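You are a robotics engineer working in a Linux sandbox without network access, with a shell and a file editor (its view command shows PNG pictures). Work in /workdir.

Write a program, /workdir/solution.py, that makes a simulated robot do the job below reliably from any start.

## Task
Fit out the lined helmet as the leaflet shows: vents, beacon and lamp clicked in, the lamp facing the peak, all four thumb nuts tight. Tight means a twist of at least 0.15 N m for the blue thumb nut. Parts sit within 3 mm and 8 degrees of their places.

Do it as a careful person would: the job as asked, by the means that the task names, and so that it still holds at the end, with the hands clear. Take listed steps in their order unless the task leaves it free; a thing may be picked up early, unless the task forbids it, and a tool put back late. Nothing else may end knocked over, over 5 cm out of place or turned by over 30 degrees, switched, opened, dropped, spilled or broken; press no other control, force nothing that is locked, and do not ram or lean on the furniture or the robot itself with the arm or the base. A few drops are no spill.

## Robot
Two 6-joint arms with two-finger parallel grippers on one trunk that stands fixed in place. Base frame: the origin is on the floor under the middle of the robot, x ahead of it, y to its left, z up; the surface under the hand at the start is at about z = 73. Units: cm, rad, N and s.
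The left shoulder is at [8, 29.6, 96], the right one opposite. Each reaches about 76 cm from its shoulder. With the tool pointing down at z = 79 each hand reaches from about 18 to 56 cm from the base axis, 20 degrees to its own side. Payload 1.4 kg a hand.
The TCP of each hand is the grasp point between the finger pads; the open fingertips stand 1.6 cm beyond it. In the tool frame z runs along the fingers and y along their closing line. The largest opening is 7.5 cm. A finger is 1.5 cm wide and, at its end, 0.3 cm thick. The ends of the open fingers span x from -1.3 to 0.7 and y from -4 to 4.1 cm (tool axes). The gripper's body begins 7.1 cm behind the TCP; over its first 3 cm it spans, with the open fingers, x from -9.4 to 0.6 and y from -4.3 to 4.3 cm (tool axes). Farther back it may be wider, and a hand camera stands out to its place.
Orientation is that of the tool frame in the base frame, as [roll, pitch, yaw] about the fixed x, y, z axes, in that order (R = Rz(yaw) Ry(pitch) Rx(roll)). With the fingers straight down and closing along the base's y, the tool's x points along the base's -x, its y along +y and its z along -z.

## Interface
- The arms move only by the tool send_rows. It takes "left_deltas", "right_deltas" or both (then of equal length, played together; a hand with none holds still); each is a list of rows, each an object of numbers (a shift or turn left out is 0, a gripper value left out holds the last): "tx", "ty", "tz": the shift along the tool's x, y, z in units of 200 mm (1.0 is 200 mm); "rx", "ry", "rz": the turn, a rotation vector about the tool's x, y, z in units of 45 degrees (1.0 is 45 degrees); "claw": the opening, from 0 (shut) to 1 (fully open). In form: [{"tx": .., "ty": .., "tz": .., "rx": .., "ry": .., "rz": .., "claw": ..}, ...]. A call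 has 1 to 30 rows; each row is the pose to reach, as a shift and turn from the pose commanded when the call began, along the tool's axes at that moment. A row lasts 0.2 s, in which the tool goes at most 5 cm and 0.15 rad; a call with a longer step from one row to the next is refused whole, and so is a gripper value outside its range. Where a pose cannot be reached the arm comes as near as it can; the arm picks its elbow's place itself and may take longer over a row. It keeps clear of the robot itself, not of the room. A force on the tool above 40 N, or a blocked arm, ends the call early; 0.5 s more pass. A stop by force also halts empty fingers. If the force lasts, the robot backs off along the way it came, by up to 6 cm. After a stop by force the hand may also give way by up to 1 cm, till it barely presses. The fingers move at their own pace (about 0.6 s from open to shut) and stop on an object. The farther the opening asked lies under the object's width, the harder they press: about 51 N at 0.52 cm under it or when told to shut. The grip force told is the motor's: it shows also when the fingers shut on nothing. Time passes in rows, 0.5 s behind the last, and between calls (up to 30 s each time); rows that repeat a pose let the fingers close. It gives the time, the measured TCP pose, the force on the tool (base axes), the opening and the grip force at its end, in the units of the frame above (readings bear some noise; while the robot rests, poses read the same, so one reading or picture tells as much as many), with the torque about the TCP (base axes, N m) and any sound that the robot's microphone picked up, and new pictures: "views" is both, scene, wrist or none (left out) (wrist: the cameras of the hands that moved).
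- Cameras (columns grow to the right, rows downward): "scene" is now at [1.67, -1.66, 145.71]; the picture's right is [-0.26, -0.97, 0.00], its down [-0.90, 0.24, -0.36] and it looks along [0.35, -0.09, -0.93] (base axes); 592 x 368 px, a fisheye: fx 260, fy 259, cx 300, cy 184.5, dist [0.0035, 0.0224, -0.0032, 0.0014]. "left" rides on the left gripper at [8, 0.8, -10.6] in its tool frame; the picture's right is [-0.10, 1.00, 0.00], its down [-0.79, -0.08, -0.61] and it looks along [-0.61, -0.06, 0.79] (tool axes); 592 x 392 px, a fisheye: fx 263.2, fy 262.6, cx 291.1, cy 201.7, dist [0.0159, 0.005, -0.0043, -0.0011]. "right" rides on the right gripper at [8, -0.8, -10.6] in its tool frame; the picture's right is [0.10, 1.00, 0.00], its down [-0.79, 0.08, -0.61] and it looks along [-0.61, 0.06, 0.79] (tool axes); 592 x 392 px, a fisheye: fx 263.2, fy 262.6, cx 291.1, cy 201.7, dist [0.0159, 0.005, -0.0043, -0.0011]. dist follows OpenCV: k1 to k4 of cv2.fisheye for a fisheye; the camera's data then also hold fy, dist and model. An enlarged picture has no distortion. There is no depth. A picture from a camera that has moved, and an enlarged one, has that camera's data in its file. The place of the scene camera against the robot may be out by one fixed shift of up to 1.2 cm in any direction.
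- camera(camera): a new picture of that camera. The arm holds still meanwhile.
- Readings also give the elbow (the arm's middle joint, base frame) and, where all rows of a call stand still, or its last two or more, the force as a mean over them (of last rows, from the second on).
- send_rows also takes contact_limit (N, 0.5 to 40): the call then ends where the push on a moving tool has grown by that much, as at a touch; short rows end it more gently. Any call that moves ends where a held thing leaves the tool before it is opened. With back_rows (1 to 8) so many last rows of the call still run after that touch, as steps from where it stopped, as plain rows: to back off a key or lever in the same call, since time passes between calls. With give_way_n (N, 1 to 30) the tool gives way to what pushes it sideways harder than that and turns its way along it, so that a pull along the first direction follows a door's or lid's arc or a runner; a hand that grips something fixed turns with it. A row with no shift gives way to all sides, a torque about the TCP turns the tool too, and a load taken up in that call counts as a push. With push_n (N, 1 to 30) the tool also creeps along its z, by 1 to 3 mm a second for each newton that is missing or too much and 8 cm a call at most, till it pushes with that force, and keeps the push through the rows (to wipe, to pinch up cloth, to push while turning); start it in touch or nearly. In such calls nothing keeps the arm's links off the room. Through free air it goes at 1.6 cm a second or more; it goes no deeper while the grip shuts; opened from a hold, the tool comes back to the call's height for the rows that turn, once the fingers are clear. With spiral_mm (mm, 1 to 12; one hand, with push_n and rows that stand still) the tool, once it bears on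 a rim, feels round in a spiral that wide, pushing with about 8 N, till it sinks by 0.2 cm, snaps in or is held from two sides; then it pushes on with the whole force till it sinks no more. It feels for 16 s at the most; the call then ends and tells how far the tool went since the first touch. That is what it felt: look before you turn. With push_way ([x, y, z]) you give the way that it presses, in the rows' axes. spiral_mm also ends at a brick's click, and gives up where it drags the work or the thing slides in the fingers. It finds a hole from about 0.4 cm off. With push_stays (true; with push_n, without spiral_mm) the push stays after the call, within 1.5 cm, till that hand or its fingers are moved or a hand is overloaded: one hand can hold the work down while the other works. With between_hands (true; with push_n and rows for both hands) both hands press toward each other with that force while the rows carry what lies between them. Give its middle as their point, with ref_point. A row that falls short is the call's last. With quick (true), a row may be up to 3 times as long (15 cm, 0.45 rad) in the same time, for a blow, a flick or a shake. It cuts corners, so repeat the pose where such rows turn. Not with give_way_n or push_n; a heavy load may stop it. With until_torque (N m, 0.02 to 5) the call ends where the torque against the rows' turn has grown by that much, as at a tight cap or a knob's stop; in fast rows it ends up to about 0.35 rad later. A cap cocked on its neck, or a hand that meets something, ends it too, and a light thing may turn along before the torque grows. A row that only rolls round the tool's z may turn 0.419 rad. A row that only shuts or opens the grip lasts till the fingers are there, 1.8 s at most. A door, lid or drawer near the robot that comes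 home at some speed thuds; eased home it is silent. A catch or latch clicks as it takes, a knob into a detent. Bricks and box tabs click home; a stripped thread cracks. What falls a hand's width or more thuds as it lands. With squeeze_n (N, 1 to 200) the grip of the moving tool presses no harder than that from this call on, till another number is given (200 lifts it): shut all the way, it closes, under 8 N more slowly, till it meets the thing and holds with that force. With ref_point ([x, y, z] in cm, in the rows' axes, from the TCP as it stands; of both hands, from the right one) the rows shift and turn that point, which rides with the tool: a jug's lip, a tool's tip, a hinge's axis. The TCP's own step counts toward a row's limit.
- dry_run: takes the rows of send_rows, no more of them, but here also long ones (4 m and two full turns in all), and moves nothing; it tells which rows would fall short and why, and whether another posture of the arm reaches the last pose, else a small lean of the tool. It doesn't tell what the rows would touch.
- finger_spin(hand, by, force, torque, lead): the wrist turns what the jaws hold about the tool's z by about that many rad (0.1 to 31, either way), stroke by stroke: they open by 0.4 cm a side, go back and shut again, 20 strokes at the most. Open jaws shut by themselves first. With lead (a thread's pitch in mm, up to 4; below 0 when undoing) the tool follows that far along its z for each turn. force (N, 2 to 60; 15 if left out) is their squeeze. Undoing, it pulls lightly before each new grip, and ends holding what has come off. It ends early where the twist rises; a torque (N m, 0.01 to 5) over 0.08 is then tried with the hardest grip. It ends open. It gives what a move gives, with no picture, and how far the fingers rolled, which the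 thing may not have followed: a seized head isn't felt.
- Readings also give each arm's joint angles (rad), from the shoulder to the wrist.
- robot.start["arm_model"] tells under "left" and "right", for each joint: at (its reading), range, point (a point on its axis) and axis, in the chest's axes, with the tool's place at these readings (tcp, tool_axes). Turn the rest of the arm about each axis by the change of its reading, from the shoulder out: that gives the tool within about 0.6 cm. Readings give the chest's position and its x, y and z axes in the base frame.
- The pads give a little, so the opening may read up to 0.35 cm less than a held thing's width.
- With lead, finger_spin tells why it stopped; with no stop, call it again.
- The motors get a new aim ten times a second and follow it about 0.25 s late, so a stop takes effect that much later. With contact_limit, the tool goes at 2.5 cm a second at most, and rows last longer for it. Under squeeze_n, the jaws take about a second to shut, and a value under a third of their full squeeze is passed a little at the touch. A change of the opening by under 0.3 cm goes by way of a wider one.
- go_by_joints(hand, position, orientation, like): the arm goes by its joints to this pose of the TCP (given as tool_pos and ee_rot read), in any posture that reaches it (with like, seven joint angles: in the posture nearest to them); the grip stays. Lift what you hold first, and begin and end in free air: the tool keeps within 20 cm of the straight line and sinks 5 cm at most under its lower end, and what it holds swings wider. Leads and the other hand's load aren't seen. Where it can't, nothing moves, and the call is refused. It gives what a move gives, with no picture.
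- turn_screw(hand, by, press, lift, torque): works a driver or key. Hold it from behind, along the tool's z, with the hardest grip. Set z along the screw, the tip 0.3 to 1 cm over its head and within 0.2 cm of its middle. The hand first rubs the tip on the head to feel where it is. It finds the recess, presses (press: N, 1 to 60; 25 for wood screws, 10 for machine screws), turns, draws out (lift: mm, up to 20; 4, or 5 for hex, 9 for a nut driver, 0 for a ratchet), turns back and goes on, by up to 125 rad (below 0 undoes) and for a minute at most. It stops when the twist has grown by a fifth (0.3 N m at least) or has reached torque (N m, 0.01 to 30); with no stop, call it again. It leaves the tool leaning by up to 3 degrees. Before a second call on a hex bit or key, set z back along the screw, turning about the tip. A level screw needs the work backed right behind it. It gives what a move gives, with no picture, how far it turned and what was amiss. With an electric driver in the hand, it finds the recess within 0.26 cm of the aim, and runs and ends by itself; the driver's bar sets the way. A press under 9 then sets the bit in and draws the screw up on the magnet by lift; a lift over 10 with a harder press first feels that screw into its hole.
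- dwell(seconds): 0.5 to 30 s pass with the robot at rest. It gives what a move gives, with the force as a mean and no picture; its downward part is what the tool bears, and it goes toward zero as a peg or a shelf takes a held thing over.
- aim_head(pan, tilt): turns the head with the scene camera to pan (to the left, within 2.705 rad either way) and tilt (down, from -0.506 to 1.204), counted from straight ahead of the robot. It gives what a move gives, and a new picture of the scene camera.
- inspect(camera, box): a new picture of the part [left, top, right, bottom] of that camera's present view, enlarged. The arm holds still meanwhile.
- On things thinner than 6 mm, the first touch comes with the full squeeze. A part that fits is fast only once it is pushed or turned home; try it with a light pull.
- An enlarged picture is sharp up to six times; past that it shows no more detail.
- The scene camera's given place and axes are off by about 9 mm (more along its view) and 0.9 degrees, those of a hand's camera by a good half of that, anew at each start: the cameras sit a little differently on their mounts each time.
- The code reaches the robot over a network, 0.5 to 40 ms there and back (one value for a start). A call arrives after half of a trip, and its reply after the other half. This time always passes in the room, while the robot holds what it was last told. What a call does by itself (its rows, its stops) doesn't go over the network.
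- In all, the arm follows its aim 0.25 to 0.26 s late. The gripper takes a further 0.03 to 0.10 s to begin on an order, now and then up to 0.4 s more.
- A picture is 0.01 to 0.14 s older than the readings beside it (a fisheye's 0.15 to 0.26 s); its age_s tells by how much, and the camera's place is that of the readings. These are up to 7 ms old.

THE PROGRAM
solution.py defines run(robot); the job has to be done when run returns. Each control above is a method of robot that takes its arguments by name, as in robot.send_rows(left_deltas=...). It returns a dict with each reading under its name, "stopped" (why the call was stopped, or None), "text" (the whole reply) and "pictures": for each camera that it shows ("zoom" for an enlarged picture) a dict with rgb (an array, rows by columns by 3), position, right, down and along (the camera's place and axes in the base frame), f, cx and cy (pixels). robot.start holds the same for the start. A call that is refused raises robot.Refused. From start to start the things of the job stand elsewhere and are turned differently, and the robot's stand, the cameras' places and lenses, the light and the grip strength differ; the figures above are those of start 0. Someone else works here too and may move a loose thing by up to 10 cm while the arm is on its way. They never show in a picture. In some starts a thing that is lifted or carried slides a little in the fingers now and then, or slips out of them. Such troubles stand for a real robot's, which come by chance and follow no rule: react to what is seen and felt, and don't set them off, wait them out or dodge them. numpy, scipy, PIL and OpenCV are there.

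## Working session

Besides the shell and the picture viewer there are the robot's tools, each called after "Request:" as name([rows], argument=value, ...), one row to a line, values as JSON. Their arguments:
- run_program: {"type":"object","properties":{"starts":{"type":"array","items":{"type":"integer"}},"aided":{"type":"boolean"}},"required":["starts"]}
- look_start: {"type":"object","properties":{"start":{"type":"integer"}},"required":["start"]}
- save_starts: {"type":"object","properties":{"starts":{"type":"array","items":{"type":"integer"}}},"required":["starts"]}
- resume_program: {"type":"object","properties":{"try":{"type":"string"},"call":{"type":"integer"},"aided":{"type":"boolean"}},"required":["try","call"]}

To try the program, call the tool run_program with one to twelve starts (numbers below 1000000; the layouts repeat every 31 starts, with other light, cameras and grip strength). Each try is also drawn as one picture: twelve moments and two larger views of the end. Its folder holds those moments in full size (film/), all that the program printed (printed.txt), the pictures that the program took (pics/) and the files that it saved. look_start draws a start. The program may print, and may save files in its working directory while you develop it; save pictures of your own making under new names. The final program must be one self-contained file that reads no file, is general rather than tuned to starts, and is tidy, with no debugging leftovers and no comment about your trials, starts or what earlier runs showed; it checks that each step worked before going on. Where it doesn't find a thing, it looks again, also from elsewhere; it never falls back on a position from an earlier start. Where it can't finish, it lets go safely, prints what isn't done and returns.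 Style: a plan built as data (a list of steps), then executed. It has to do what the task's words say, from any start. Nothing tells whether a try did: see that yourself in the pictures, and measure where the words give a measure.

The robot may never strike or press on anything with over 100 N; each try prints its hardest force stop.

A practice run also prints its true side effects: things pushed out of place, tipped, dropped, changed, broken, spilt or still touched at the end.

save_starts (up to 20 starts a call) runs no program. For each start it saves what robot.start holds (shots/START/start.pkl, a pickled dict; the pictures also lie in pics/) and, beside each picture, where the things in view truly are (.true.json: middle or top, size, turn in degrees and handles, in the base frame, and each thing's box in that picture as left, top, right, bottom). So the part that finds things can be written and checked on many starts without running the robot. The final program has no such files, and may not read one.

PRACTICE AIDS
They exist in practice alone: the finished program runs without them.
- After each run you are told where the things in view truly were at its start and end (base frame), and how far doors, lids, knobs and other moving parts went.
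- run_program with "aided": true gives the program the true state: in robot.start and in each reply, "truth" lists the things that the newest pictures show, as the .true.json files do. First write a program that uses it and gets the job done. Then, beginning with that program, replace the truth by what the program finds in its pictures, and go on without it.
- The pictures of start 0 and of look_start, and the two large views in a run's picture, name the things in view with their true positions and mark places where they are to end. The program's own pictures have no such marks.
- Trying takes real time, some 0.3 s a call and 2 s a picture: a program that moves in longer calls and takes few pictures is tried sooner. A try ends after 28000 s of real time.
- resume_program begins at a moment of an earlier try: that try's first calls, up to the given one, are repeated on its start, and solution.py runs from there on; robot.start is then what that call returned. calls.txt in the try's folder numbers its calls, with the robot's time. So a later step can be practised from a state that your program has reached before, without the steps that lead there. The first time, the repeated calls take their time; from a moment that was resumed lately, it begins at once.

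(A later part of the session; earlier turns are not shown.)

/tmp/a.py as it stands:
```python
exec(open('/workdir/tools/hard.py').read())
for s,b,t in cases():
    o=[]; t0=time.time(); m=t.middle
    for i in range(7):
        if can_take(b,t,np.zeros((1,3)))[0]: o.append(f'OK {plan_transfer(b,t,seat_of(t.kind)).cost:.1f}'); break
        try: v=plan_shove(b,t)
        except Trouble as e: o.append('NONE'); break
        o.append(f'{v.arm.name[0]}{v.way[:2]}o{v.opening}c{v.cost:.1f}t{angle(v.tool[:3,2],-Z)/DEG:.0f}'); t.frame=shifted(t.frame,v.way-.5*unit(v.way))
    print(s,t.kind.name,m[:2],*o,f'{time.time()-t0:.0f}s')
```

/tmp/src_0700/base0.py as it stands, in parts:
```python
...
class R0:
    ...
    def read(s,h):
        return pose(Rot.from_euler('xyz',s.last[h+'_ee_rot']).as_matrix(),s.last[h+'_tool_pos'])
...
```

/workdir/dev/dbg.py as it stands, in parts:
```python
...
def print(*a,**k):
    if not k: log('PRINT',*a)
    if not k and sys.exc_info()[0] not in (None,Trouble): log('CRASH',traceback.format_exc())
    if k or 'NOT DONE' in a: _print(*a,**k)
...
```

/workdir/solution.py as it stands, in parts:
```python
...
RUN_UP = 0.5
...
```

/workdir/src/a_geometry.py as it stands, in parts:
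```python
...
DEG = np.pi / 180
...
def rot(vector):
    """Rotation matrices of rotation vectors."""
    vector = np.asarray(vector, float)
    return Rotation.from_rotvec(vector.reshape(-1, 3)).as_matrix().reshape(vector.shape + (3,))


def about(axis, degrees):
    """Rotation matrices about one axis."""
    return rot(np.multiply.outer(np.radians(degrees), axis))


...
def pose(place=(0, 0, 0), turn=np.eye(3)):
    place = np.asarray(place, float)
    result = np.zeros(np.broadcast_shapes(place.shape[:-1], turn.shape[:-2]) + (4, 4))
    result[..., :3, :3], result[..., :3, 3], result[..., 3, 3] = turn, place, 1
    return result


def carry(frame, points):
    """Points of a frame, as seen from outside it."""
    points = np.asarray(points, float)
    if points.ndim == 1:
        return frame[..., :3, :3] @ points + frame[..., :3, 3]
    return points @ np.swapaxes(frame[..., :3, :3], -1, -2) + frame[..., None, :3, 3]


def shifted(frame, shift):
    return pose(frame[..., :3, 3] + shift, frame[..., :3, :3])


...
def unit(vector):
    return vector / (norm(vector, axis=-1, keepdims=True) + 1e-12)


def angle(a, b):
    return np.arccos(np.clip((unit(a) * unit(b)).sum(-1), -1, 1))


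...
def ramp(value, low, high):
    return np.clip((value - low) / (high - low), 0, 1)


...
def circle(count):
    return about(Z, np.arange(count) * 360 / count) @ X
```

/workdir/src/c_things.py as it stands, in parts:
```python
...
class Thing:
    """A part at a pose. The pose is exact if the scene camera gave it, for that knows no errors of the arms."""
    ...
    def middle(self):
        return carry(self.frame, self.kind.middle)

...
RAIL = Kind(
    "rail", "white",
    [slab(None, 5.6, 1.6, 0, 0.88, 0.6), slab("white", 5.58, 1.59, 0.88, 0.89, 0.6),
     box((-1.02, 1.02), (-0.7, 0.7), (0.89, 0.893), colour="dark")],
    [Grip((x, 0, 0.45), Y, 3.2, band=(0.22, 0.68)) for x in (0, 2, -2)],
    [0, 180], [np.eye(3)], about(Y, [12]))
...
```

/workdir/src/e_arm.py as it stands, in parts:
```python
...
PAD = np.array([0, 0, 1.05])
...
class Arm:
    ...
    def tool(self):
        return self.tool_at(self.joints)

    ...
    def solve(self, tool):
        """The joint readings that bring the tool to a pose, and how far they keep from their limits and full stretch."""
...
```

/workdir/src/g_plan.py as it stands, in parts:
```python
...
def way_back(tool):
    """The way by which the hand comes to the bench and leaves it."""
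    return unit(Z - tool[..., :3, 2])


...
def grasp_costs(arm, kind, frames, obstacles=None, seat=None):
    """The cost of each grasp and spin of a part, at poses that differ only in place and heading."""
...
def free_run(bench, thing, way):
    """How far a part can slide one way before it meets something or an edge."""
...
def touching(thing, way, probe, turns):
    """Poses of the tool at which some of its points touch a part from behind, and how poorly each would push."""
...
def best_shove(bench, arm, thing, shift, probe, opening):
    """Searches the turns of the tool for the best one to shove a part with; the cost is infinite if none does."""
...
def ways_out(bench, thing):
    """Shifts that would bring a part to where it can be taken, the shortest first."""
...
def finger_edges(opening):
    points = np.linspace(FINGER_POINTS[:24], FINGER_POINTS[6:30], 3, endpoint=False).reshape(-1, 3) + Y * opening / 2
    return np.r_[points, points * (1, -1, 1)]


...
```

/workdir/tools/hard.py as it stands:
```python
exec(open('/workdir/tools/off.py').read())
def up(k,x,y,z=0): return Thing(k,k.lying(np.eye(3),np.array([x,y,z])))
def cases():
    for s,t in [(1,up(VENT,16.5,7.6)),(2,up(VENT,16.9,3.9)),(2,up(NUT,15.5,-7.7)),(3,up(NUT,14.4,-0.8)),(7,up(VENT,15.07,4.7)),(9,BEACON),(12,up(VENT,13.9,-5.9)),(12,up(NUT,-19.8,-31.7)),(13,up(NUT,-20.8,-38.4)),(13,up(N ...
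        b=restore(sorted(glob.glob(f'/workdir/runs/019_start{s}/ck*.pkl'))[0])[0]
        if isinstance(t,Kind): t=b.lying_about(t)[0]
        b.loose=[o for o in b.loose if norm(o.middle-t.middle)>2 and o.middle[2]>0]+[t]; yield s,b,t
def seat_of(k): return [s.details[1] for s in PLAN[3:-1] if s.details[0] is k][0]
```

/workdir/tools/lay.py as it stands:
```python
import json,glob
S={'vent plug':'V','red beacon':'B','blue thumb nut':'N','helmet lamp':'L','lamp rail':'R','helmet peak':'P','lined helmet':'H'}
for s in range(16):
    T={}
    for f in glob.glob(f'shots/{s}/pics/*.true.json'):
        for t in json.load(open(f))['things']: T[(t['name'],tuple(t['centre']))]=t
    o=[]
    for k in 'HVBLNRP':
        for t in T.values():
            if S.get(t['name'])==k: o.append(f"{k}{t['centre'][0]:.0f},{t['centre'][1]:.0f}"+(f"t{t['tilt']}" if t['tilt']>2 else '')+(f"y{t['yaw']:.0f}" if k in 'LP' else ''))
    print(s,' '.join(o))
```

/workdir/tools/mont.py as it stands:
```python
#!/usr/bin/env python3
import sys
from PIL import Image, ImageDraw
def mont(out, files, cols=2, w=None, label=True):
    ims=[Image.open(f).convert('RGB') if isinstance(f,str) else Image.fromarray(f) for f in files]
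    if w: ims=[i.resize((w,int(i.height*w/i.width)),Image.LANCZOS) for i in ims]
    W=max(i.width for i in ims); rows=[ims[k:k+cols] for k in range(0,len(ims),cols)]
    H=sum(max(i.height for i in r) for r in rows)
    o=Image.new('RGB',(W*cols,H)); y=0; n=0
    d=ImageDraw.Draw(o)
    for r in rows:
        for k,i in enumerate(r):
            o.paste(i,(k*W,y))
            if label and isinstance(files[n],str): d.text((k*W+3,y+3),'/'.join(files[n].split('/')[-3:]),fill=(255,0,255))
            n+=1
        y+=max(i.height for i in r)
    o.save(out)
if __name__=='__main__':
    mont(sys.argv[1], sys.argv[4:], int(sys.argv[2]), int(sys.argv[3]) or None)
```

```bash
cd /workdir; cat tools/off.py tools/ed.py tools/build.py; python3 tools/build.py dbg; OMP_NUM_THREADS=1 timeout 550 python3 /tmp/a.py
```

```text
import sys,glob,pickle,time; sys.path.insert(0,'/workdir/tools')
exec(compile(''.join(open(f).read() for f in sorted(glob.glob('/workdir/src/[a-z]_*.py'))),'/workdir/solution.py','exec'))
from mont import mont
np.set_printoptions(suppress=True,precision=2,linewidth=200,legacy='1.25')
class Fake: start=pickle.load(open('/workdir/shots/0/start.pkl','rb'))
def restore(path,robot=None):
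    K={k.name:k for k in (VENT,BEACON,NUT,LAMP,RAIL,PEAK)}
    class U(pickle.Unpickler):
        def persistent_load(s,n): return robot if n=='robot' else globals()[n[6:]] if n.startswith('class ') else K[n]
    return U(open(path,'rb')).load()[0]
def pit(T): return round(np.arctan2(-T[2,0],-T[2,2])/DEG)
import json,re
def pic(run,call,frame=np.eye(4)):
    C=[int(l.split()[0]) for l in open(f'/workdir/runs/{run}/calls.txt') if l.strip().endswith('inspect')]
    F=sorted(glob.glob(f'/workdir/runs/{run}/pics/*_zoom.png'),key=lambda f:int(f.split('/')[-1].split('_')[0])); assert len(C)==len(F),(len(C),len(F))
    f=F[C.index(call)]; d=json.load(open(f[:-3]+'json')); d['rgb']=cv2.imread(f)[...,::-1]; return Picture(d,frame)
def cks(run): return sorted(int(re.findall(r'ck(\d+)',f)[0]) for f in glob.glob(f'/workdir/runs/{run}/ck*.pkl'))
def ck(run,call=0): return restore(f"/workdir/runs/{run}/ck{max([c for c in cks(run) if c<=call] or cks(run)[:1])}.pkl")
def sub(f,*pairs):
    import glob
    f=(glob.glob(f'/workdir/src/{f}_*.py') or [f])[0]; s=open(f).read()
    for a,b in pairs:
        if isinstance(a,tuple):
            assert s.count(a[0])==1,(f,a[0],s.count(a[0])); i=s.index(a[0]); j=s.index(a[1],i+1) if a[1] else len(s); s=s[:i]+b+s[j:]
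        else:
            assert s.count(a)==1,(f,a,s.count(a)); s=s.replace(a,b)
    open(f,'w').write(s)
#!/usr/bin/env python3
"""build.py [dev files... | runs/X/ckN.pkl[:stop]]: concatenates src/[a-z]_*.py (+ dev wrappers) into solution.py"""
import sys,glob
s=''.join(open(f).read() for f in sorted(glob.glob('/workdir/src/[a-z]_*.py'))).rstrip('\n')+'\n'
for f in sys.argv[1:]:
    if '.pkl' in f: p,_,n=f.partition(':'); s+=f'\nRESUME="/workdir/{p}"; STOP={n or None}\n'
    else: s+='\n\n'+open(f'/workdir/dev/{f}.py').read()
compile(s,'solution.py','exec'); open('/workdir/solution.py','w').write(s); print(len(s.splitlines()),'lines')
2163 lines
1 vent [16.5  7.6] OK 10.9 3s
2 vent [16.9  3.9] r[0.  1.7]o0.9c1.9t53 OK 7.6 7s
2 thumb nut [15.5 -7.7] OK 2.7 0s
3 thumb nut [14.4 -0.8] r[0.  1.3]o0.9c2.9t49 NONE 16s
7 vent [15.07  4.7 ] OK 5.3 0s
9 beacon [20.68 33.48] OK 10.3 3s
12 vent [13.9 -5.9] OK 6.7 2s
12 thumb nut [-19.8 -31.7] OK 1.6 0s
13 thumb nut [-20.8 -38.4] r[0. 3.]o0c0.0t43 r[0. 3.]o0c0.0t46 r[0. 3.]o0c0.0t48 r[0. 3.]o0c0.0t49 OK 9.8 26s
13 thumb nut [-20.3  -6.6] NONE 6s
14 vent [16.3  9.1] NONE 1s
14 vent [11.9 30.4] OK 7.4 2s
14 rail [-18.8  -34.18] OK 8.4 0s
15 vent [13.8 -4.1] OK 7.1 2s
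```

```bash
cd /workdir; python3 tools/lay.py 2>&1 | head -60; ls shots | tr '\n' ' '
```

```text
0 H42,10 V26,42 V41,50 V45,28 V53,48 B57,18 L21,25t90y-119 N24,-33 N47,-11 N23,6 N51,-7 R43,-32t9 P48,-18y-90
1 H52,-5 V35,20 V69,7 V49,33 B49,27t42 L50,13y164 N32,-44 N38,-9 N32,-9 N34,-33 R44,-53 P60,-34y-169
2 H48,-5 V55,33 V64,-1 V64,17 V64,29t180 B34,21t90 L32,7y8 N26,-37 N32,-25 N31,-16 R38,-45 P50,-38y-178
3 H48,0 V34,27 V27,4t180 V37,21t54 B36,38 L30,22y-171 N28,-2 N27,-33 N44,-41t90 R33,-15 P52,-28y-90
4 H48,5 V46,43 V32,11 V39,41 V31,29 B41,22 L33,21y-46 N46,-34 N42,-36 N34,-6 N33,-40 R28,-14t14 P39,-20y-6
5 H48,10 V44,38 V30,30 V44,27 V27,15 B33,22 L60,45y23 N32,-26 N46,-8 N28,-21 N53,-8 R39,-38 P52,-18y-90
6 H42,-5 V39,26t54 V53,31 V32,26t15 V25,-6 B58,17 L30,34y-57 N42,-40 N30,-27 N37,-28 N24,-22t48 R44,-31 P30,-50y52
7 H48,5 V63,36 V30,17 V39,42t90 B54,46t100 L35,32y10 N32,-30 N40,-12 N29,-36 N40,-22 R52,-41 P52,-20y162
8 H42,-5 V31,24 V27,5 V45,30 V58,27 B31,14 L44,12y-171 N28,-12 N25,-47t90 N31,-51 N29,-46t90 R46,-44 P48,-33y-90
9 H52,5 V45,26t54 V36,30 V44,41 B73,38t90 L32,17y-15 N38,-7 N33,-33 N46,-33 N36,-37 R54,-35t15 P55,-21y-46
10 H42,-5 V44,33 V55,29 V28,8 V29,27 B30,34t90 L52,14y-12 N25,-46 N46,-43 N32,-46 N35,-25 R22,-13 P47,-32y157
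11 V45,40 V70,19t180 V70,33t90 V49,24 B51,39 L40,24y74 N44,-18 N36,-18 N39,-12 R44,-41t11 P57,-36y-13
12 H38,-10 V52,21 V51,-16 V21,10 V52,1 B66,14t158 L20,15y-69 N18,-42 N36,-49 N19,-53 N21,-27 R32,-39 P43,-37y-167
13 H38,10 V24,34 V22,39 V45,28 V37,30 B21,45 L53,42y-86 N17,3 N17,-28 N21,-18 N37,-32 R26,-29 P44,-10y-93
14 H58,-10 V69,20 V55,13t90 V74,-1 V50,8 B54,25 L36,-7t90y-87 N46,-39 N48,-48 N42,-24 N61,-46 R39,-44t14 P62,-38y-90
15 H38,0 V23,26 V27,40 V23,35 B36,38 L31,20y88 N24,-10 N42,-22 N37,-24 N23,-16 R32,-42t9 P43,-35y-158
0 1 10 11 12 13 14 15 2 3 4 5 6 7 8 9 
```

```bash
cd /workdir; cat tools/lg.sh; grep -n "STEP\|SHOVE\|PRINT\|PLAN.*beacon\|locate beacon" runs/021_start71/log.txt | cut -c1-150 | sed -n '1,75p'
```

```text
#!/bin/bash
# lg.sh 018_start4 [regex] [from] [to]
awk -v a=${3:-0} -v b=${4:-99999} '{n=substr($1,2)+0; if($1!~/^\[/)n=m; m=n; if(n>=a&&n<=b)print}' /workdir/runs/$1/log.txt | grep -E "${2:-PRINT|STOP|CRASH|STROKE|END|calib|FIN|thud|reach}" | sed -E 's/ t[0-9]+ c[0-9]+\]/]/; s/ +/ /g; s/\[ /[/g; s/ \]/]/g; s/([ [-])0\.([0-9])/\1.\2/g; s/thumb nut/nut/g' | cut -c1-${W:-200}
1:[0 t0 c0] STEP find the helmet and the parts
7:[16 t9 c7] locate beacon [20.9  33.58  1.2 ] tilt 90 yaw 70 sup 0.93 n46 o5
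16:[24 t9 c15] STEP learn where the left hand truly is
29:[56 t71 c18] STEP learn where the right hand truly is
42:[88 t120 c22] STEP click in the far front vent
88:[130 t170 c29] STEP click in the far rear vent
120:[167 t215 c34] STEP click in the near front vent
156:[206 t266 c39] STEP click in the near rear vent
203:[269 t351 c47] STEP click in the beacon
204:[269 t351 c47] PLAN none beacon [20.72 33.48  1.39] tilt 90 yaw 70
205:[269 t351 c48] SHOVE beacon [20.72 33.48  1.39] tilt 90 yaw 70 left [-1.47  0.85  0.  ] 0 cost 0.0
206:[272 t359 c48] locate beacon [20.71 33.56  1.5 ] tilt 91 yaw -5 sup 0.89 n112 o96
207:[278 t373 c51] PLAN beacon [19.69 34.02  1.41] tilt 90 yaw 88 left w2.9 cost 7.6 pitch 45->-9 REST beacon [-10.    15.     2.81] tilt 42 yaw 52
208:[281 t380 c53] locate beacon [21.34 32.82  1.51] tilt 90 yaw -14 sup 0.82 n98 o97
209:[281 t380 c53] PLAN none beacon [21.54 32.76  1.43] tilt 90 yaw 100
210:[281 t380 c53] SHOVE beacon [21.54 32.76  1.43] tilt 90 yaw 100 left [0.  1.7 0. ] 0 cost 0.0
211:[284 t387 c55] locate beacon [21.27 32.48  1.45] tilt 91 yaw -57 sup 0.90 n109 o98
212:[284 t387 c55] PLAN none beacon [21.3  32.45  1.4 ] tilt 90 yaw 98
213:[284 t387 c56] SHOVE beacon [21.3  32.45  1.4 ] tilt 90 yaw 98 left [-2.2  0.   0. ] 0 cost 0.0
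214:[287 t393 c57] locate beacon [21.23 32.62  1.62] tilt 91 yaw 58 sup 0.81 n109 o99
215:[293 t408 c59] PLAN beacon [19.71 32.32  1.43] tilt 90 yaw 99 left w3 cost 10.7 pitch 45->-10 REST beacon [-10.    15.     2.81] tilt 42 yaw 52
216:[296 t415 c61] locate beacon [21.44 33.18  1.53] tilt 91 yaw -65 sup 0.80 n99 o100
217:[296 t415 c61] PLAN none beacon [21.69 33.12  1.43] tilt 90 yaw 113
218:[296 t415 c61] SHOVE beacon [21.69 33.12  1.43] tilt 90 yaw 113 left [-2.42  1.4   0.  ] 0 cost 0.4
219:[299 t424 c62] locate beacon [21.18 32.91  1.51] tilt 91 yaw 21 sup 0.75 n106 o101
220:[299 t424 c62] PLAN none beacon [21.21 32.76  1.41] tilt 90 yaw 113
221:[299 t424 c63] SHOVE beacon [21.21 32.76  1.41] tilt 90 yaw 113 left [-1.91  1.1   0.  ] 0 cost 0.0
222:[302 t428 c64] locate beacon [21.22 32.92  1.58] tilt 91 yaw 93 sup 0.75 n94 o102
223:[308 t443 c64] PLAN beacon [19.8  33.51  1.42] tilt 90 yaw 113 left w2.8 cost 1.9 pitch 40->-50 seat beacon [ 0.    9.4  15.14] tilt 0 yaw -105
224:[311 t449 c65] locate beacon [21.9  32.45  1.48] tilt 90 yaw 110 sup 0.88 n100 o103
225:[311 t449 c65] PLAN none beacon [22.04 32.47  1.42] tilt 90 yaw 117
226:[311 t449 c66] SHOVE beacon [22.04 32.47  1.42] tilt 90 yaw 117 left [-2.8  0.   0. ] 0 cost 0.0
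227:[314 t457 c67] locate beacon [21.8  31.91  1.61] tilt 91 yaw 19 sup 0.84 n113 o104
228:[314 t457 c67] PLAN none beacon [22.01 31.58  1.45] tilt 90 yaw 117
229:[314 t457 c67] SHOVE beacon [22.01 31.58  1.45] tilt 90 yaw 117 left [-2.42  1.4   0.  ] 0.9 cost 0.5
230:[317 t462 c68] locate beacon [21.75 32.19  1.53] tilt 90 yaw 27 sup 0.88 n111 o105
231:[317 t462 c68] PLAN none beacon [21.91 32.05  1.42] tilt 90 yaw 117
232:[317 t462 c69] SHOVE beacon [21.91 32.05  1.42] tilt 90 yaw 117 left [-2.42  1.4   0.  ] 0 cost 0.4
233:[320 t467 c70] locate beacon [21.66 32.12  1.45] tilt 91 yaw -55 sup 0.73 n108 o106
234:[320 t467 c70] PLAN none beacon [21.67 32.06  1.4 ] tilt 90 yaw 118
235:[320 t467 c71] SHOVE beacon [21.67 32.06  1.4 ] tilt 90 yaw 118 left [-2.2  0.   0. ] 0 cost 0.0
236:[323 t472 c71] locate beacon [21.81 31.88  1.56] tilt 91 yaw 108 sup 0.88 n88 o107
237:[323 t472 c71] PLAN none beacon [21.97 31.66  1.43] tilt 90 yaw 117
238:[323 t472 c72] SHOVE beacon [21.97 31.66  1.43] tilt 90 yaw 117 left [-2.42  1.4   0.  ] 0.9 cost 0.5
239:[326 t477 c73] locate beacon [21.77 32.22  1.55] tilt 91 yaw 105 sup 0.87 n110 o108
240:[326 t477 c73] PLAN none beacon [21.94 32.06  1.42] tilt 90 yaw 117
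241:[326 t477 c74] SHOVE beacon [21.94 32.06  1.42] tilt 90 yaw 117 left [-2.42  1.4   0.  ] 0 cost 0.3
242:[329 t482 c75] locate beacon [21.66 32.17  1.51] tilt 91 yaw -48 sup 0.74 n108 o109
243:[329 t482 c75] PLAN none beacon [21.69 32.03  1.41] tilt 90 yaw 117
244:[329 t482 c76] SHOVE beacon [21.69 32.03  1.41] tilt 90 yaw 117 left [-2.2  0.   0. ] 0 cost 0.0
245:[332 t487 c77] locate beacon [21.89 31.79  1.65] tilt 91 yaw -56 sup 0.88 n88 o110
246:[332 t487 c77] PLAN none beacon [22.15 31.44  1.45] tilt 90 yaw 117
247:[332 t487 c78] SHOVE beacon [22.15 31.44  1.45] tilt 90 yaw 117 left [-2.8  0.   0. ] 0 cost 0.0
248:[335 t491 c79] locate beacon [21.76 31.94  1.48] tilt 91 yaw 19 sup 0.86 n114 o111
249:[335 t491 c79] PLAN none beacon [21.84 31.83  1.41] tilt 90 yaw 117
250:[335 t491 c80] SHOVE beacon [21.84 31.83  1.41] tilt 90 yaw 117 left [-2.42  1.4   0.  ] 0 cost 0.4
251:[338 t496 c81] locate beacon [21.67 32.12  1.52] tilt 91 yaw 23 sup 0.77 n107 o112
252:[338 t496 c81] PLAN none beacon [21.7  31.97  1.41] tilt 90 yaw 117
253:[338 t496 c82] SHOVE beacon [21.7  31.97  1.41] tilt 90 yaw 117 left [-2.2  0.   0. ] 0 cost 0.0
254:[341 t501 c82] locate beacon [21.86 31.9   1.65] tilt 91 yaw -47 sup 0.87 n93 o113
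255:[341 t501 c83] PLAN none beacon [22.11 31.56  1.44] tilt 90 yaw 117
256:[341 t501 c83] SHOVE beacon [22.11 31.56  1.44] tilt 90 yaw 117 left [-2.8  0.   0. ] 0 cost 0.0
257:[344 t505 c84] locate beacon [21.76 32.08  1.49] tilt 91 yaw 113 sup 0.85 n114 o114
258:[344 t505 c84] PLAN none beacon [21.85 31.95  1.42] tilt 90 yaw 117
259:[344 t505 c85] SHOVE beacon [21.85 31.95  1.42] tilt 90 yaw 117 left [-2.42  1.4   0.  ] 0 cost 0.4
260:[347 t510 c86] locate beacon [21.67 32.13  1.45] tilt 91 yaw -50 sup 0.72 n108 o115
261:[347 t510 c86] PLAN none beacon [21.68 32.07  1.4 ] tilt 90 yaw 118
262:[347 t510 c87] SHOVE beacon [21.68 32.07  1.4 ] tilt 90 yaw 118 left [-2.2  0.   0. ] 0 cost 0.0
263:[350 t515 c88] locate beacon [21.87 31.81  1.66] tilt 91 yaw 112 sup 0.88 n86 o116
264:[350 t515 c88] PLAN none beacon [22.14 31.45  1.45] tilt 90 yaw 117
265:[350 t515 c89] SHOVE beacon [22.14 31.45  1.45] tilt 90 yaw 117 left [-2.8  0.   0. ] 0 cost 0.0
266:[353 t519 c89] locate beacon [21.76 32.06  1.54] tilt 91 yaw -57 sup 0.85 n115 o117
267:[353 t519 c90] PLAN none beacon [21.9  31.87  1.43] tilt 90 yaw 117
268:[353 t519 c90] SHOVE beacon [21.9  31.87  1.43] tilt 90 yaw 117 left [-2.42  1.4   0.  ] 0 cost 0.4
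269:[356 t524 c91] locate beacon [21.68 32.08  1.44] tilt 92 yaw -53 sup 0.71 n109 o118
```

```bash
cd /workdir; cat > /tmp/b.py <<'E'
exec(open('/workdir/tools/hard.py').read())
def dense(bench, arm, thing, shift, probe, opening, N=40000):
    random, way, obstacles = np.random.default_rng(3), unit(shift), bench.obstacles(arm, but=thing, parked=True)
    turns = Rotation.random(N, random_state=random).as_matrix()
    turns = turns[turns[:, 2, 2] < -0.1]
    for spread in (0.12, 0.06, 0.03, 0.015, 0.01,0):
        tools, costs = touching(thing, way, probe, turns)
        tools = shifted(tools, np.array([-RUN_UP * way, shift])[:, None])
        q, slack = arm.solve(np.r_[tools, shifted(tools, 3 * way_back(tools))])
        slack, room = slack.min(0), np.full(len(turns), -9.0)
        some = np.argsort(-np.minimum(slack, 0.1), kind="stable")[:1500]
        room[some] = arm.room(q[:, some], opening, obstacles, 0.35, caution=3).min(0)
        fault = np.maximum(0.06 - slack, 0) * 5 + np.maximum(0.1 - room, 0)
        costs += ramp(slack, 0.3, 0.06) + ramp(room, 0.35, 0.1) + 50 * fault + 9 * (fault > 0)
        best = np.argsort(costs)[:30]; b=best[0]; T=tools[0,b]
        turns = np.r_[turns[best], rot(random.normal(0, spread, (360, 3))) @ turns[np.tile(best, 12)]]
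    return f'{arm.name[0]} cost {costs[b]:.1f} slack {slack[b]:.2f} room {room[b]:.2f} z{T[:3,2]} y{T[:3,1]}'
if __name__=='__main__':
  for i,(s,b,t) in enumerate(cases()):
    if i not in (3,9,10): continue
    print(s,t.kind.name,t.middle,'runs',[free_run(b,t,w) for w in circle(12)])
    for sh in ways_out(b,t):
        print(' way',sh)
        for arm in b.arms: print('    ',dense(b,arm,t,unit(sh)*1.5,finger_edges(0),0))
E
OMP_NUM_THREADS=1 timeout 550 python3 /tmp/b.py
```

```text
3 thumb nut [14.4  -0.8   0.75] runs [14.0, 14.0, 14.0, 14.0, 1.75, 1.0, 0.75, 1.0, 1.75, 14.0, 14.0, 14.0]
 way [ 2.   -3.46  0.  ]
     l cost 27.0 slack 0.06 room -0.20 z[ 0.14 -0.76 -0.64] y[0.99 0.06 0.14]
     r cost 39.2 slack 0.06 room -0.45 z[ 0.08  0.84 -0.53] y[-0.98 -0.03 -0.2 ]
 way [2.75 4.76 0.  ]
     l cost 45.2 slack 0.06 room -0.57 z[ 0.09 -0.85 -0.52] y[ 0.97 -0.04  0.23]
     r cost 17.2 slack 0.06 room -0.01 z[ 0.07  0.8  -0.6 ] y[-0.96 -0.11 -0.25]
 way [ 4.76 -2.75  0.  ]
     l cost 43.5 slack 0.06 room -0.53 z[ 0.11 -0.8  -0.59] y[0.99 0.05 0.12]
     r cost 67.8 slack 0.06 room -1.01 z[ 0.05  0.87 -0.49] y[-0.99 -0.02 -0.13]
 way [ 0.  10.5  0. ]
     l cost 31.2 slack 0.06 room -0.26 z[ 0.17 -0.82 -0.55] y[0.96 0.02 0.28]
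     r cost 14.2 slack 0.07 room 0.05 z[ 0.1   0.79 -0.61] y[-0.98 -0.04 -0.2 ]
 way [ -0.  -10.5   0. ]
     l cost 21.1 slack 0.06 room -0.08 z[ 0.1  -0.8  -0.59] y[ 0.98 -0.01  0.18]
     r cost 24.8 slack 0.06 room -0.14 z[ 0.15  0.8  -0.57] y[-0.97  0.01 -0.24]
13 thumb nut [-20.3   -6.6    0.75] runs [1.75, 2.0, 3.5, 14.0, 3.5, 1.75, 1.25, 1.75, 3.5, 14.0, 3.5, 2.0]
 way [ 1.15 -1.99  0.  ]
     l cost 27.2 slack 0.80 room -0.22 z[-0.45 -0.32 -0.83] y[ 0.89 -0.13 -0.44]
     r cost 45.8 slack 0.34 room -0.60 z[-0.51  0.81 -0.29] y[-0.46  0.03  0.89]
 way [-0. -4.  0.]
     l cost 2.6 slack 0.44 room 0.10 z[-0.57  0.1  -0.82] y[ 0.82  0.03 -0.57]
     r cost 21.8 slack 0.80 room -0.13 z[-0.44  0.54 -0.72] y[-0.9  -0.27  0.34]
14 vent [16.3   9.1   0.96] runs [14.0, 14.0, 14.0, 14.0, 5.0, 2.75, 2.5, 2.75, 5.0, 14.0, 14.0, 14.0]
```

```bash
cd /workdir; cat > /tmp/c.py <<'E'
exec(open('/workdir/tools/hard.py').read())
for i,(s,b,t) in enumerate(cases()):
    if i not in (3,9,10): continue
    xs=np.arange(20,13.5,-1) if i!=9 else np.arange(-18.6,-22.5,-.7); ys=np.arange(-50,50.1,1.5)
    b.loose=[t]; print(s,t.kind.name,t.middle,'y',ys[0],ys[-1]); t0=time.time()
    for x in xs:
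        fr=shifted(t.frame,np.c_[0*ys+x-t.middle[0],ys-t.middle[1],0*ys])
        c=np.min([grasp_costs(a,t.kind,fr,b.obstacles(a,but=t,parked=True)) for a in b.arms],axis=(0,2,3))
        print(f'{x:6.1f}',''.join('.' if np.isinf(v) else str(min(9,int(v))) for v in c))
    print('      ',''.join('^' if abs(y-t.middle[1])<=.75 else '|' if abs(y)<.75 else ' ' for y in ys),time.time()-t0)
E
OMP_NUM_THREADS=1 timeout 550 python3 /tmp/c.py
```

```text
3 thumb nut [14.4  -0.8   0.75] y -50.0 49.0
  20.0 000000000000000000000000011112.......211111000000100000000000000000
  19.0 00000000000000000000000000111122...32111110000000000000000000000000
  18.0 00000000000000000000000000001111....1110000000000000000000000000000
  17.0 000000000000000000000000000011123..22110000000000000000000000000000
  16.0 0000000000000000000000000000011.....2100000000000000000000000000000
  15.0 0000000000000000000000000000112......110000000000000000000000000000
  14.0 000000000000000000000000002..............10000000000000000000000000
                                        ^                                  6.390495777130127
13 thumb nut [-20.3   -6.6    0.75] y -50.0 49.0
 -18.6 00000011................................................20000000000
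 -19.3 0000000121100000000000000112............322111..1100000000000000000
 -20.0 00000011100000000000000000133...........333111.3.100000000000000000
 -20.7 1111..........4321111000113................11111..30000000000000000
 -21.4 .........................................................0000000000
 -22.1 .........................................................1000000000
                                    ^   |                                  24.086383819580078
14 vent [16.3   9.1   0.96] y -50.0 49.0
  20.0 ...................................................................
  19.0 .........................................................4444444...
  18.0 .......................................................442221112222
  17.0 ....................................................444221111111111
  16.0 ..............443333333344..........................332110000000000
  15.0 ..........43333332222223334.........................321000000000000
  14.0 .......4333322211111111223...................44..433211000000000000
                                        |     ^                            6.094323396682739
```

```bash
cd /workdir; cat > /tmp/d.py <<'E'
__name__='x'
exec(open('/tmp/b.py').read().replace("exec(open('/workdir/tools/hard.py').read())","__name__='__main__';exec(open('/workdir/tools/hard.py').read());__name__='x'"))
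edge=np.concatenate([np.linspace(a,b,12) for a,b in [((-5,y,z),(5,y,z)) for y in(-1.6,1.6) for z in(0,.88)]]+[np.linspace((x,-1,z),(x,1,z),4) for x in(-5.6,5.6) for z in (0,.88)])
W={1:[(0,1),(0,-1)],3:[(0,1),(0,-1)],5:[(-1,0)],8:[(0,1),(0,-1)],9:[(0,-1),(0,1)],10:[(0,1),(-.5,.86)]}
for i,(s,b,t) in enumerate(cases()):
    if i not in W: continue
    print(s,t.kind.name,t.middle)
    for w in W[i]:
      for arm in b.arms:
        o=[]
        for p in (-45,-25,0,25,45):
            g=pose((-4.2,0,.75),about(Y,180-p))@pose(-PAD); arm.load=Thing(RAIL,inv(g))
            v=best_shove(b,arm,t,np.r_[w,0]*4.,np.r_[finger_edges(3.2),carry(inv(g),edge)],3.2); arm.load=None
            o.append(f'{p}:{v.cost:.1f}'+(f'(t{angle(v.tool[:3,2],-Z)/DEG:.0f},r{angle((v.tool@inv(g))[:3,0],-Z)/DEG:.0f},d{norm(v.tool[:3,3]-t.middle):.0f})' if v.cost<99 else ''))
        print('  ',w,arm.name,*o)
E
OMP_NUM_THREADS=1 timeout 550 python3 /tmp/d.py; grep -h -A14 "PLAN.* w\(2.7\|2.3\|2.9\|3\) " runs/021_*/log.txt | grep "PLAN.* w\(2.7\|2.3\|2.9\|3\) \|PRINT\|grip \[0\] {}" | cut -c1-140 | tail -30
```

```text
2 vent [16.9   3.9   0.96]
   (0, 1) left -45:inf -25:2.1(t54,r147,d4) 0:2.3(t53,r135,d3) 25:0.5(t61,r31,d10) 45:0.0(t54,r35,d10)
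   (0, 1) right -45:inf -25:2.2(t55,r151,d4) 0:3.9(t46,r98,d11) 25:0.9(t71,r23,d11) 45:0.3(t63,r28,d11)
   (0, -1) left -45:1.8(t41,r102,d4) -25:2.6(t44,r83,d4) 0:1.7(t49,r89,d12) 25:0.5(t39,r90,d12) 45:0.0(t54,r88,d13)
   (0, -1) right -45:inf -25:inf 0:inf 25:0.9(t61,r19,d10) 45:0.4(t56,r23,d10)
3 thumb nut [14.4  -0.8   0.75]
   (0, 1) left -45:inf -25:inf 0:inf 25:1.9(t57,r20,d10) 45:0.6(t55,r21,d10)
   (0, 1) right -45:inf -25:inf 0:inf 25:2.3(t48,r90,d12) 45:0.3(t46,r88,d12)
   (0, -1) left -45:inf -25:inf 0:inf 25:2.9(t43,r30,d10) 45:1.0(t37,r82,d12)
   (0, -1) right -45:3.4(t53,r162,d3) -25:3.0(t51,r156,d3) 0:inf 25:0.8(t69,r20,d10) 45:0.3(t51,r23,d10)
9 beacon [20.68 33.48  1.41]
   (-1, 0) left -45:0.6(t65,r109,d6) -25:0.6(t66,r119,d6) 0:0.2(t59,r74,d7) 25:0.3(t51,r75,d7) 45:0.5(t68,r86,d6)
   (-1, 0) right -45:inf -25:inf 0:inf 25:inf 45:inf
13 thumb nut [-20.8  -38.4    0.75]
   (0, 1) left -45:inf -25:inf 0:inf 25:inf 45:1.2(t68,r28,d10)
   (0, 1) right -45:inf -25:inf 0:inf 25:1.3(t52,r38,d12) 45:0.8(t44,r14,d11)
   (0, -1) left -45:3.6(t35,r108,d4) -25:inf 0:inf 25:3.3(t29,r80,d11) 45:1.1(t56,r80,d12)
   (0, -1) right -45:2.7(t30,r111,d4) -25:2.7(t26,r99,d4) 0:inf 25:0.9(t52,r37,d12) 45:0.7(t45,r14,d11)
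13 thumb nut [-20.3   -6.6    0.75]
   (0, -1) left -45:1.1(t6,r129,d4) -25:1.2(t6,r109,d4) 0:inf 25:inf 45:1.0(t31,r76,d12)
   (0, -1) right -45:inf -25:inf 0:inf 25:1.9(t17,r69,d10) 45:1.3(t12,r53,d10)
   (0, 1) left -45:1.0(t7,r128,d4) -25:1.1(t9,r106,d4) 0:inf 25:3.4(t26,r71,d11) 45:1.0(t17,r41,d11)
   (0, 1) right -45:inf -25:inf 0:inf 25:inf 45:1.1(t25,r68,d12)
14 vent [16.3   9.1   0.96]
   (0, 1) left -45:inf -25:inf 0:inf 25:3.7(t70,r74,d5) 45:0.5(t61,r42,d10)
   (0, 1) right -45:inf -25:inf 0:inf 25:inf 45:inf
   (-0.5, 0.86) left -45:inf -25:inf 0:inf 25:2.1(t59,r66,d7) 45:1.8(t57,r46,d9)
   (-0.5, 0.86) right -45:inf -25:inf 0:inf 25:inf 45:inf
[724 t1036 c75] PLAN thumb nut [-19.13  -3.43   0.95] tilt 19 yaw -4 left w2.3 cost 8.0 pitch -8->-15 REST thumb nut [-15.    -0.     1.95] 
[737 t1054 c77]  grip [0] {} 2.06
[883 t1298 c83] PLAN thumb nut [-19.13  -3.43   0.95] tilt 19 yaw -4 left w2.3 cost 7.9 pitch -8->-15 REST thumb nut [-15.    -0.     1.95] 
[894 t1316 c91] PLAN thumb nut [-19.13  -3.43   0.95] tilt 19 yaw -3 left w2.3 cost 7.9 pitch -8->-15 REST thumb nut [-15.    -0.     1.95] 
[905 t1333 c99] PLAN thumb nut [-19.13  -3.44   0.95] tilt 19 yaw -2 left w2.3 cost 7.8 pitch -7->-15 REST thumb nut [-15.    -0.     1.95] 
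[925 t1375 c108]  grip [0] {} 2.06
[374 t526 c79] PLAN beacon [-3.5 32.6  2.9] tilt 42 yaw 178 left w2.9 cost 7.6 pitch 33->-0 REST beacon [-10.    15.     2.91] tilt 0 yaw -1
[380 t539 c86] PLAN beacon [-3.51 32.58  2.96] tilt 42 yaw 178 left w2.9 cost 7.6 pitch 24->30 REST beacon [-10.    40.     1.61] tilt 42 ya
[386 t552 c92] PLAN beacon [-3.49 32.59  3.04] tilt 42 yaw 179 left w2.9 cost 7.7 pitch 23->30 REST beacon [-10.    40.     1.61] tilt 42 ya
[404 t588 c106] PLAN beacon [-3.49 32.62  2.92] tilt 42 yaw 179 left w2.9 cost 7.7 pitch 28->-5 REST beacon [-10.   15.    2.9] tilt 0 yaw -
[410 t602 c113] PLAN beacon [-3.49 32.58  2.98] tilt 42 yaw 179 left w2.9 cost 7.7 pitch 23->30 REST beacon [-10.    40.     1.61] tilt 42 y
[416 t615 c119] PLAN beacon [-3.49 32.58  3.01] tilt 42 yaw 180 left w2.9 cost 7.7 pitch 23->30 REST beacon [-10.    40.     1.61] tilt 42 y
[422 t629 c125] PLAN beacon [-3.51 32.59  2.95] tilt 42 yaw 178 left w2.9 cost 7.4 pitch 20->25 REST beacon [-10.    40.     1.61] tilt 42 y
[437 t659 c135] PRINT click in the beacon: no hand can take the beacon
[457 t688 c144] PLAN beacon [-3.49 32.63  3.  ] tilt 42 yaw 180 left w2.9 cost 7.7 pitch 24->30 REST beacon [-10.    40.     1.61] tilt 42 y
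[463 t701 c151] PLAN beacon [-3.49 32.57  2.95] tilt 42 yaw -180 left w2.9 cost 7.7 pitch 24->30 REST beacon [-10.    40.     1.61] tilt 42 
[469 t715 c157] PLAN beacon [-3.49 32.66  2.87] tilt 42 yaw -179 left w3 cost 10.1 pitch 17->20 REST beacon [-10.    15.     2.81] tilt 42 y
[499 t776 c180] PLAN beacon [-3.51 32.64  2.88] tilt 42 yaw -177 left w2.9 cost 7.9 pitch 28->-0 REST beacon [-10.    15.     2.91] tilt 0 y
[520 t816 c192] PRINT click in the beacon: no hand can take the beacon
[563 t899 c219] PLAN beacon [-3.52 32.59  2.92] tilt 42 yaw -178 left w2.9 cost 7.3 pitch 17->20 REST beacon [-10.    40.     1.61] tilt 42 
[582 t928 c224]  grip [0] {} 2.67
[278 t373 c51] PLAN beacon [19.69 34.02  1.41] tilt 90 yaw 88 left w2.9 cost 7.6 pitch 45->-9 REST beacon [-10.    15.     2.81] tilt 42 yaw
[293 t408 c59] PLAN beacon [19.71 32.32  1.43] tilt 90 yaw 99 left w3 cost 10.7 pitch 45->-10 REST beacon [-10.    15.     2.81] tilt 42 yaw
[409 t620 c118] PLAN beacon [19.88 34.52  1.44] tilt 102 yaw 40 left w2.9 cost 9.9 pitch 39->-17 REST beacon [-10.    15.     2.81] tilt 42 
[436 t682 c134] PLAN beacon [19.52 35.55  1.45] tilt 101 yaw 43 left w2.9 cost 8.5 pitch 40->-29 REST beacon [-10.    15.     2.81] tilt 42 
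[457 t728 c146] PLAN beacon [19.81 36.07  1.44] tilt 102 yaw 40 left w2.9 cost 9.6 pitch 40->-29 REST beacon [-10.    15.     2.81] tilt 42 
[468 t744 c148]  grip [0] {} 2.75
```

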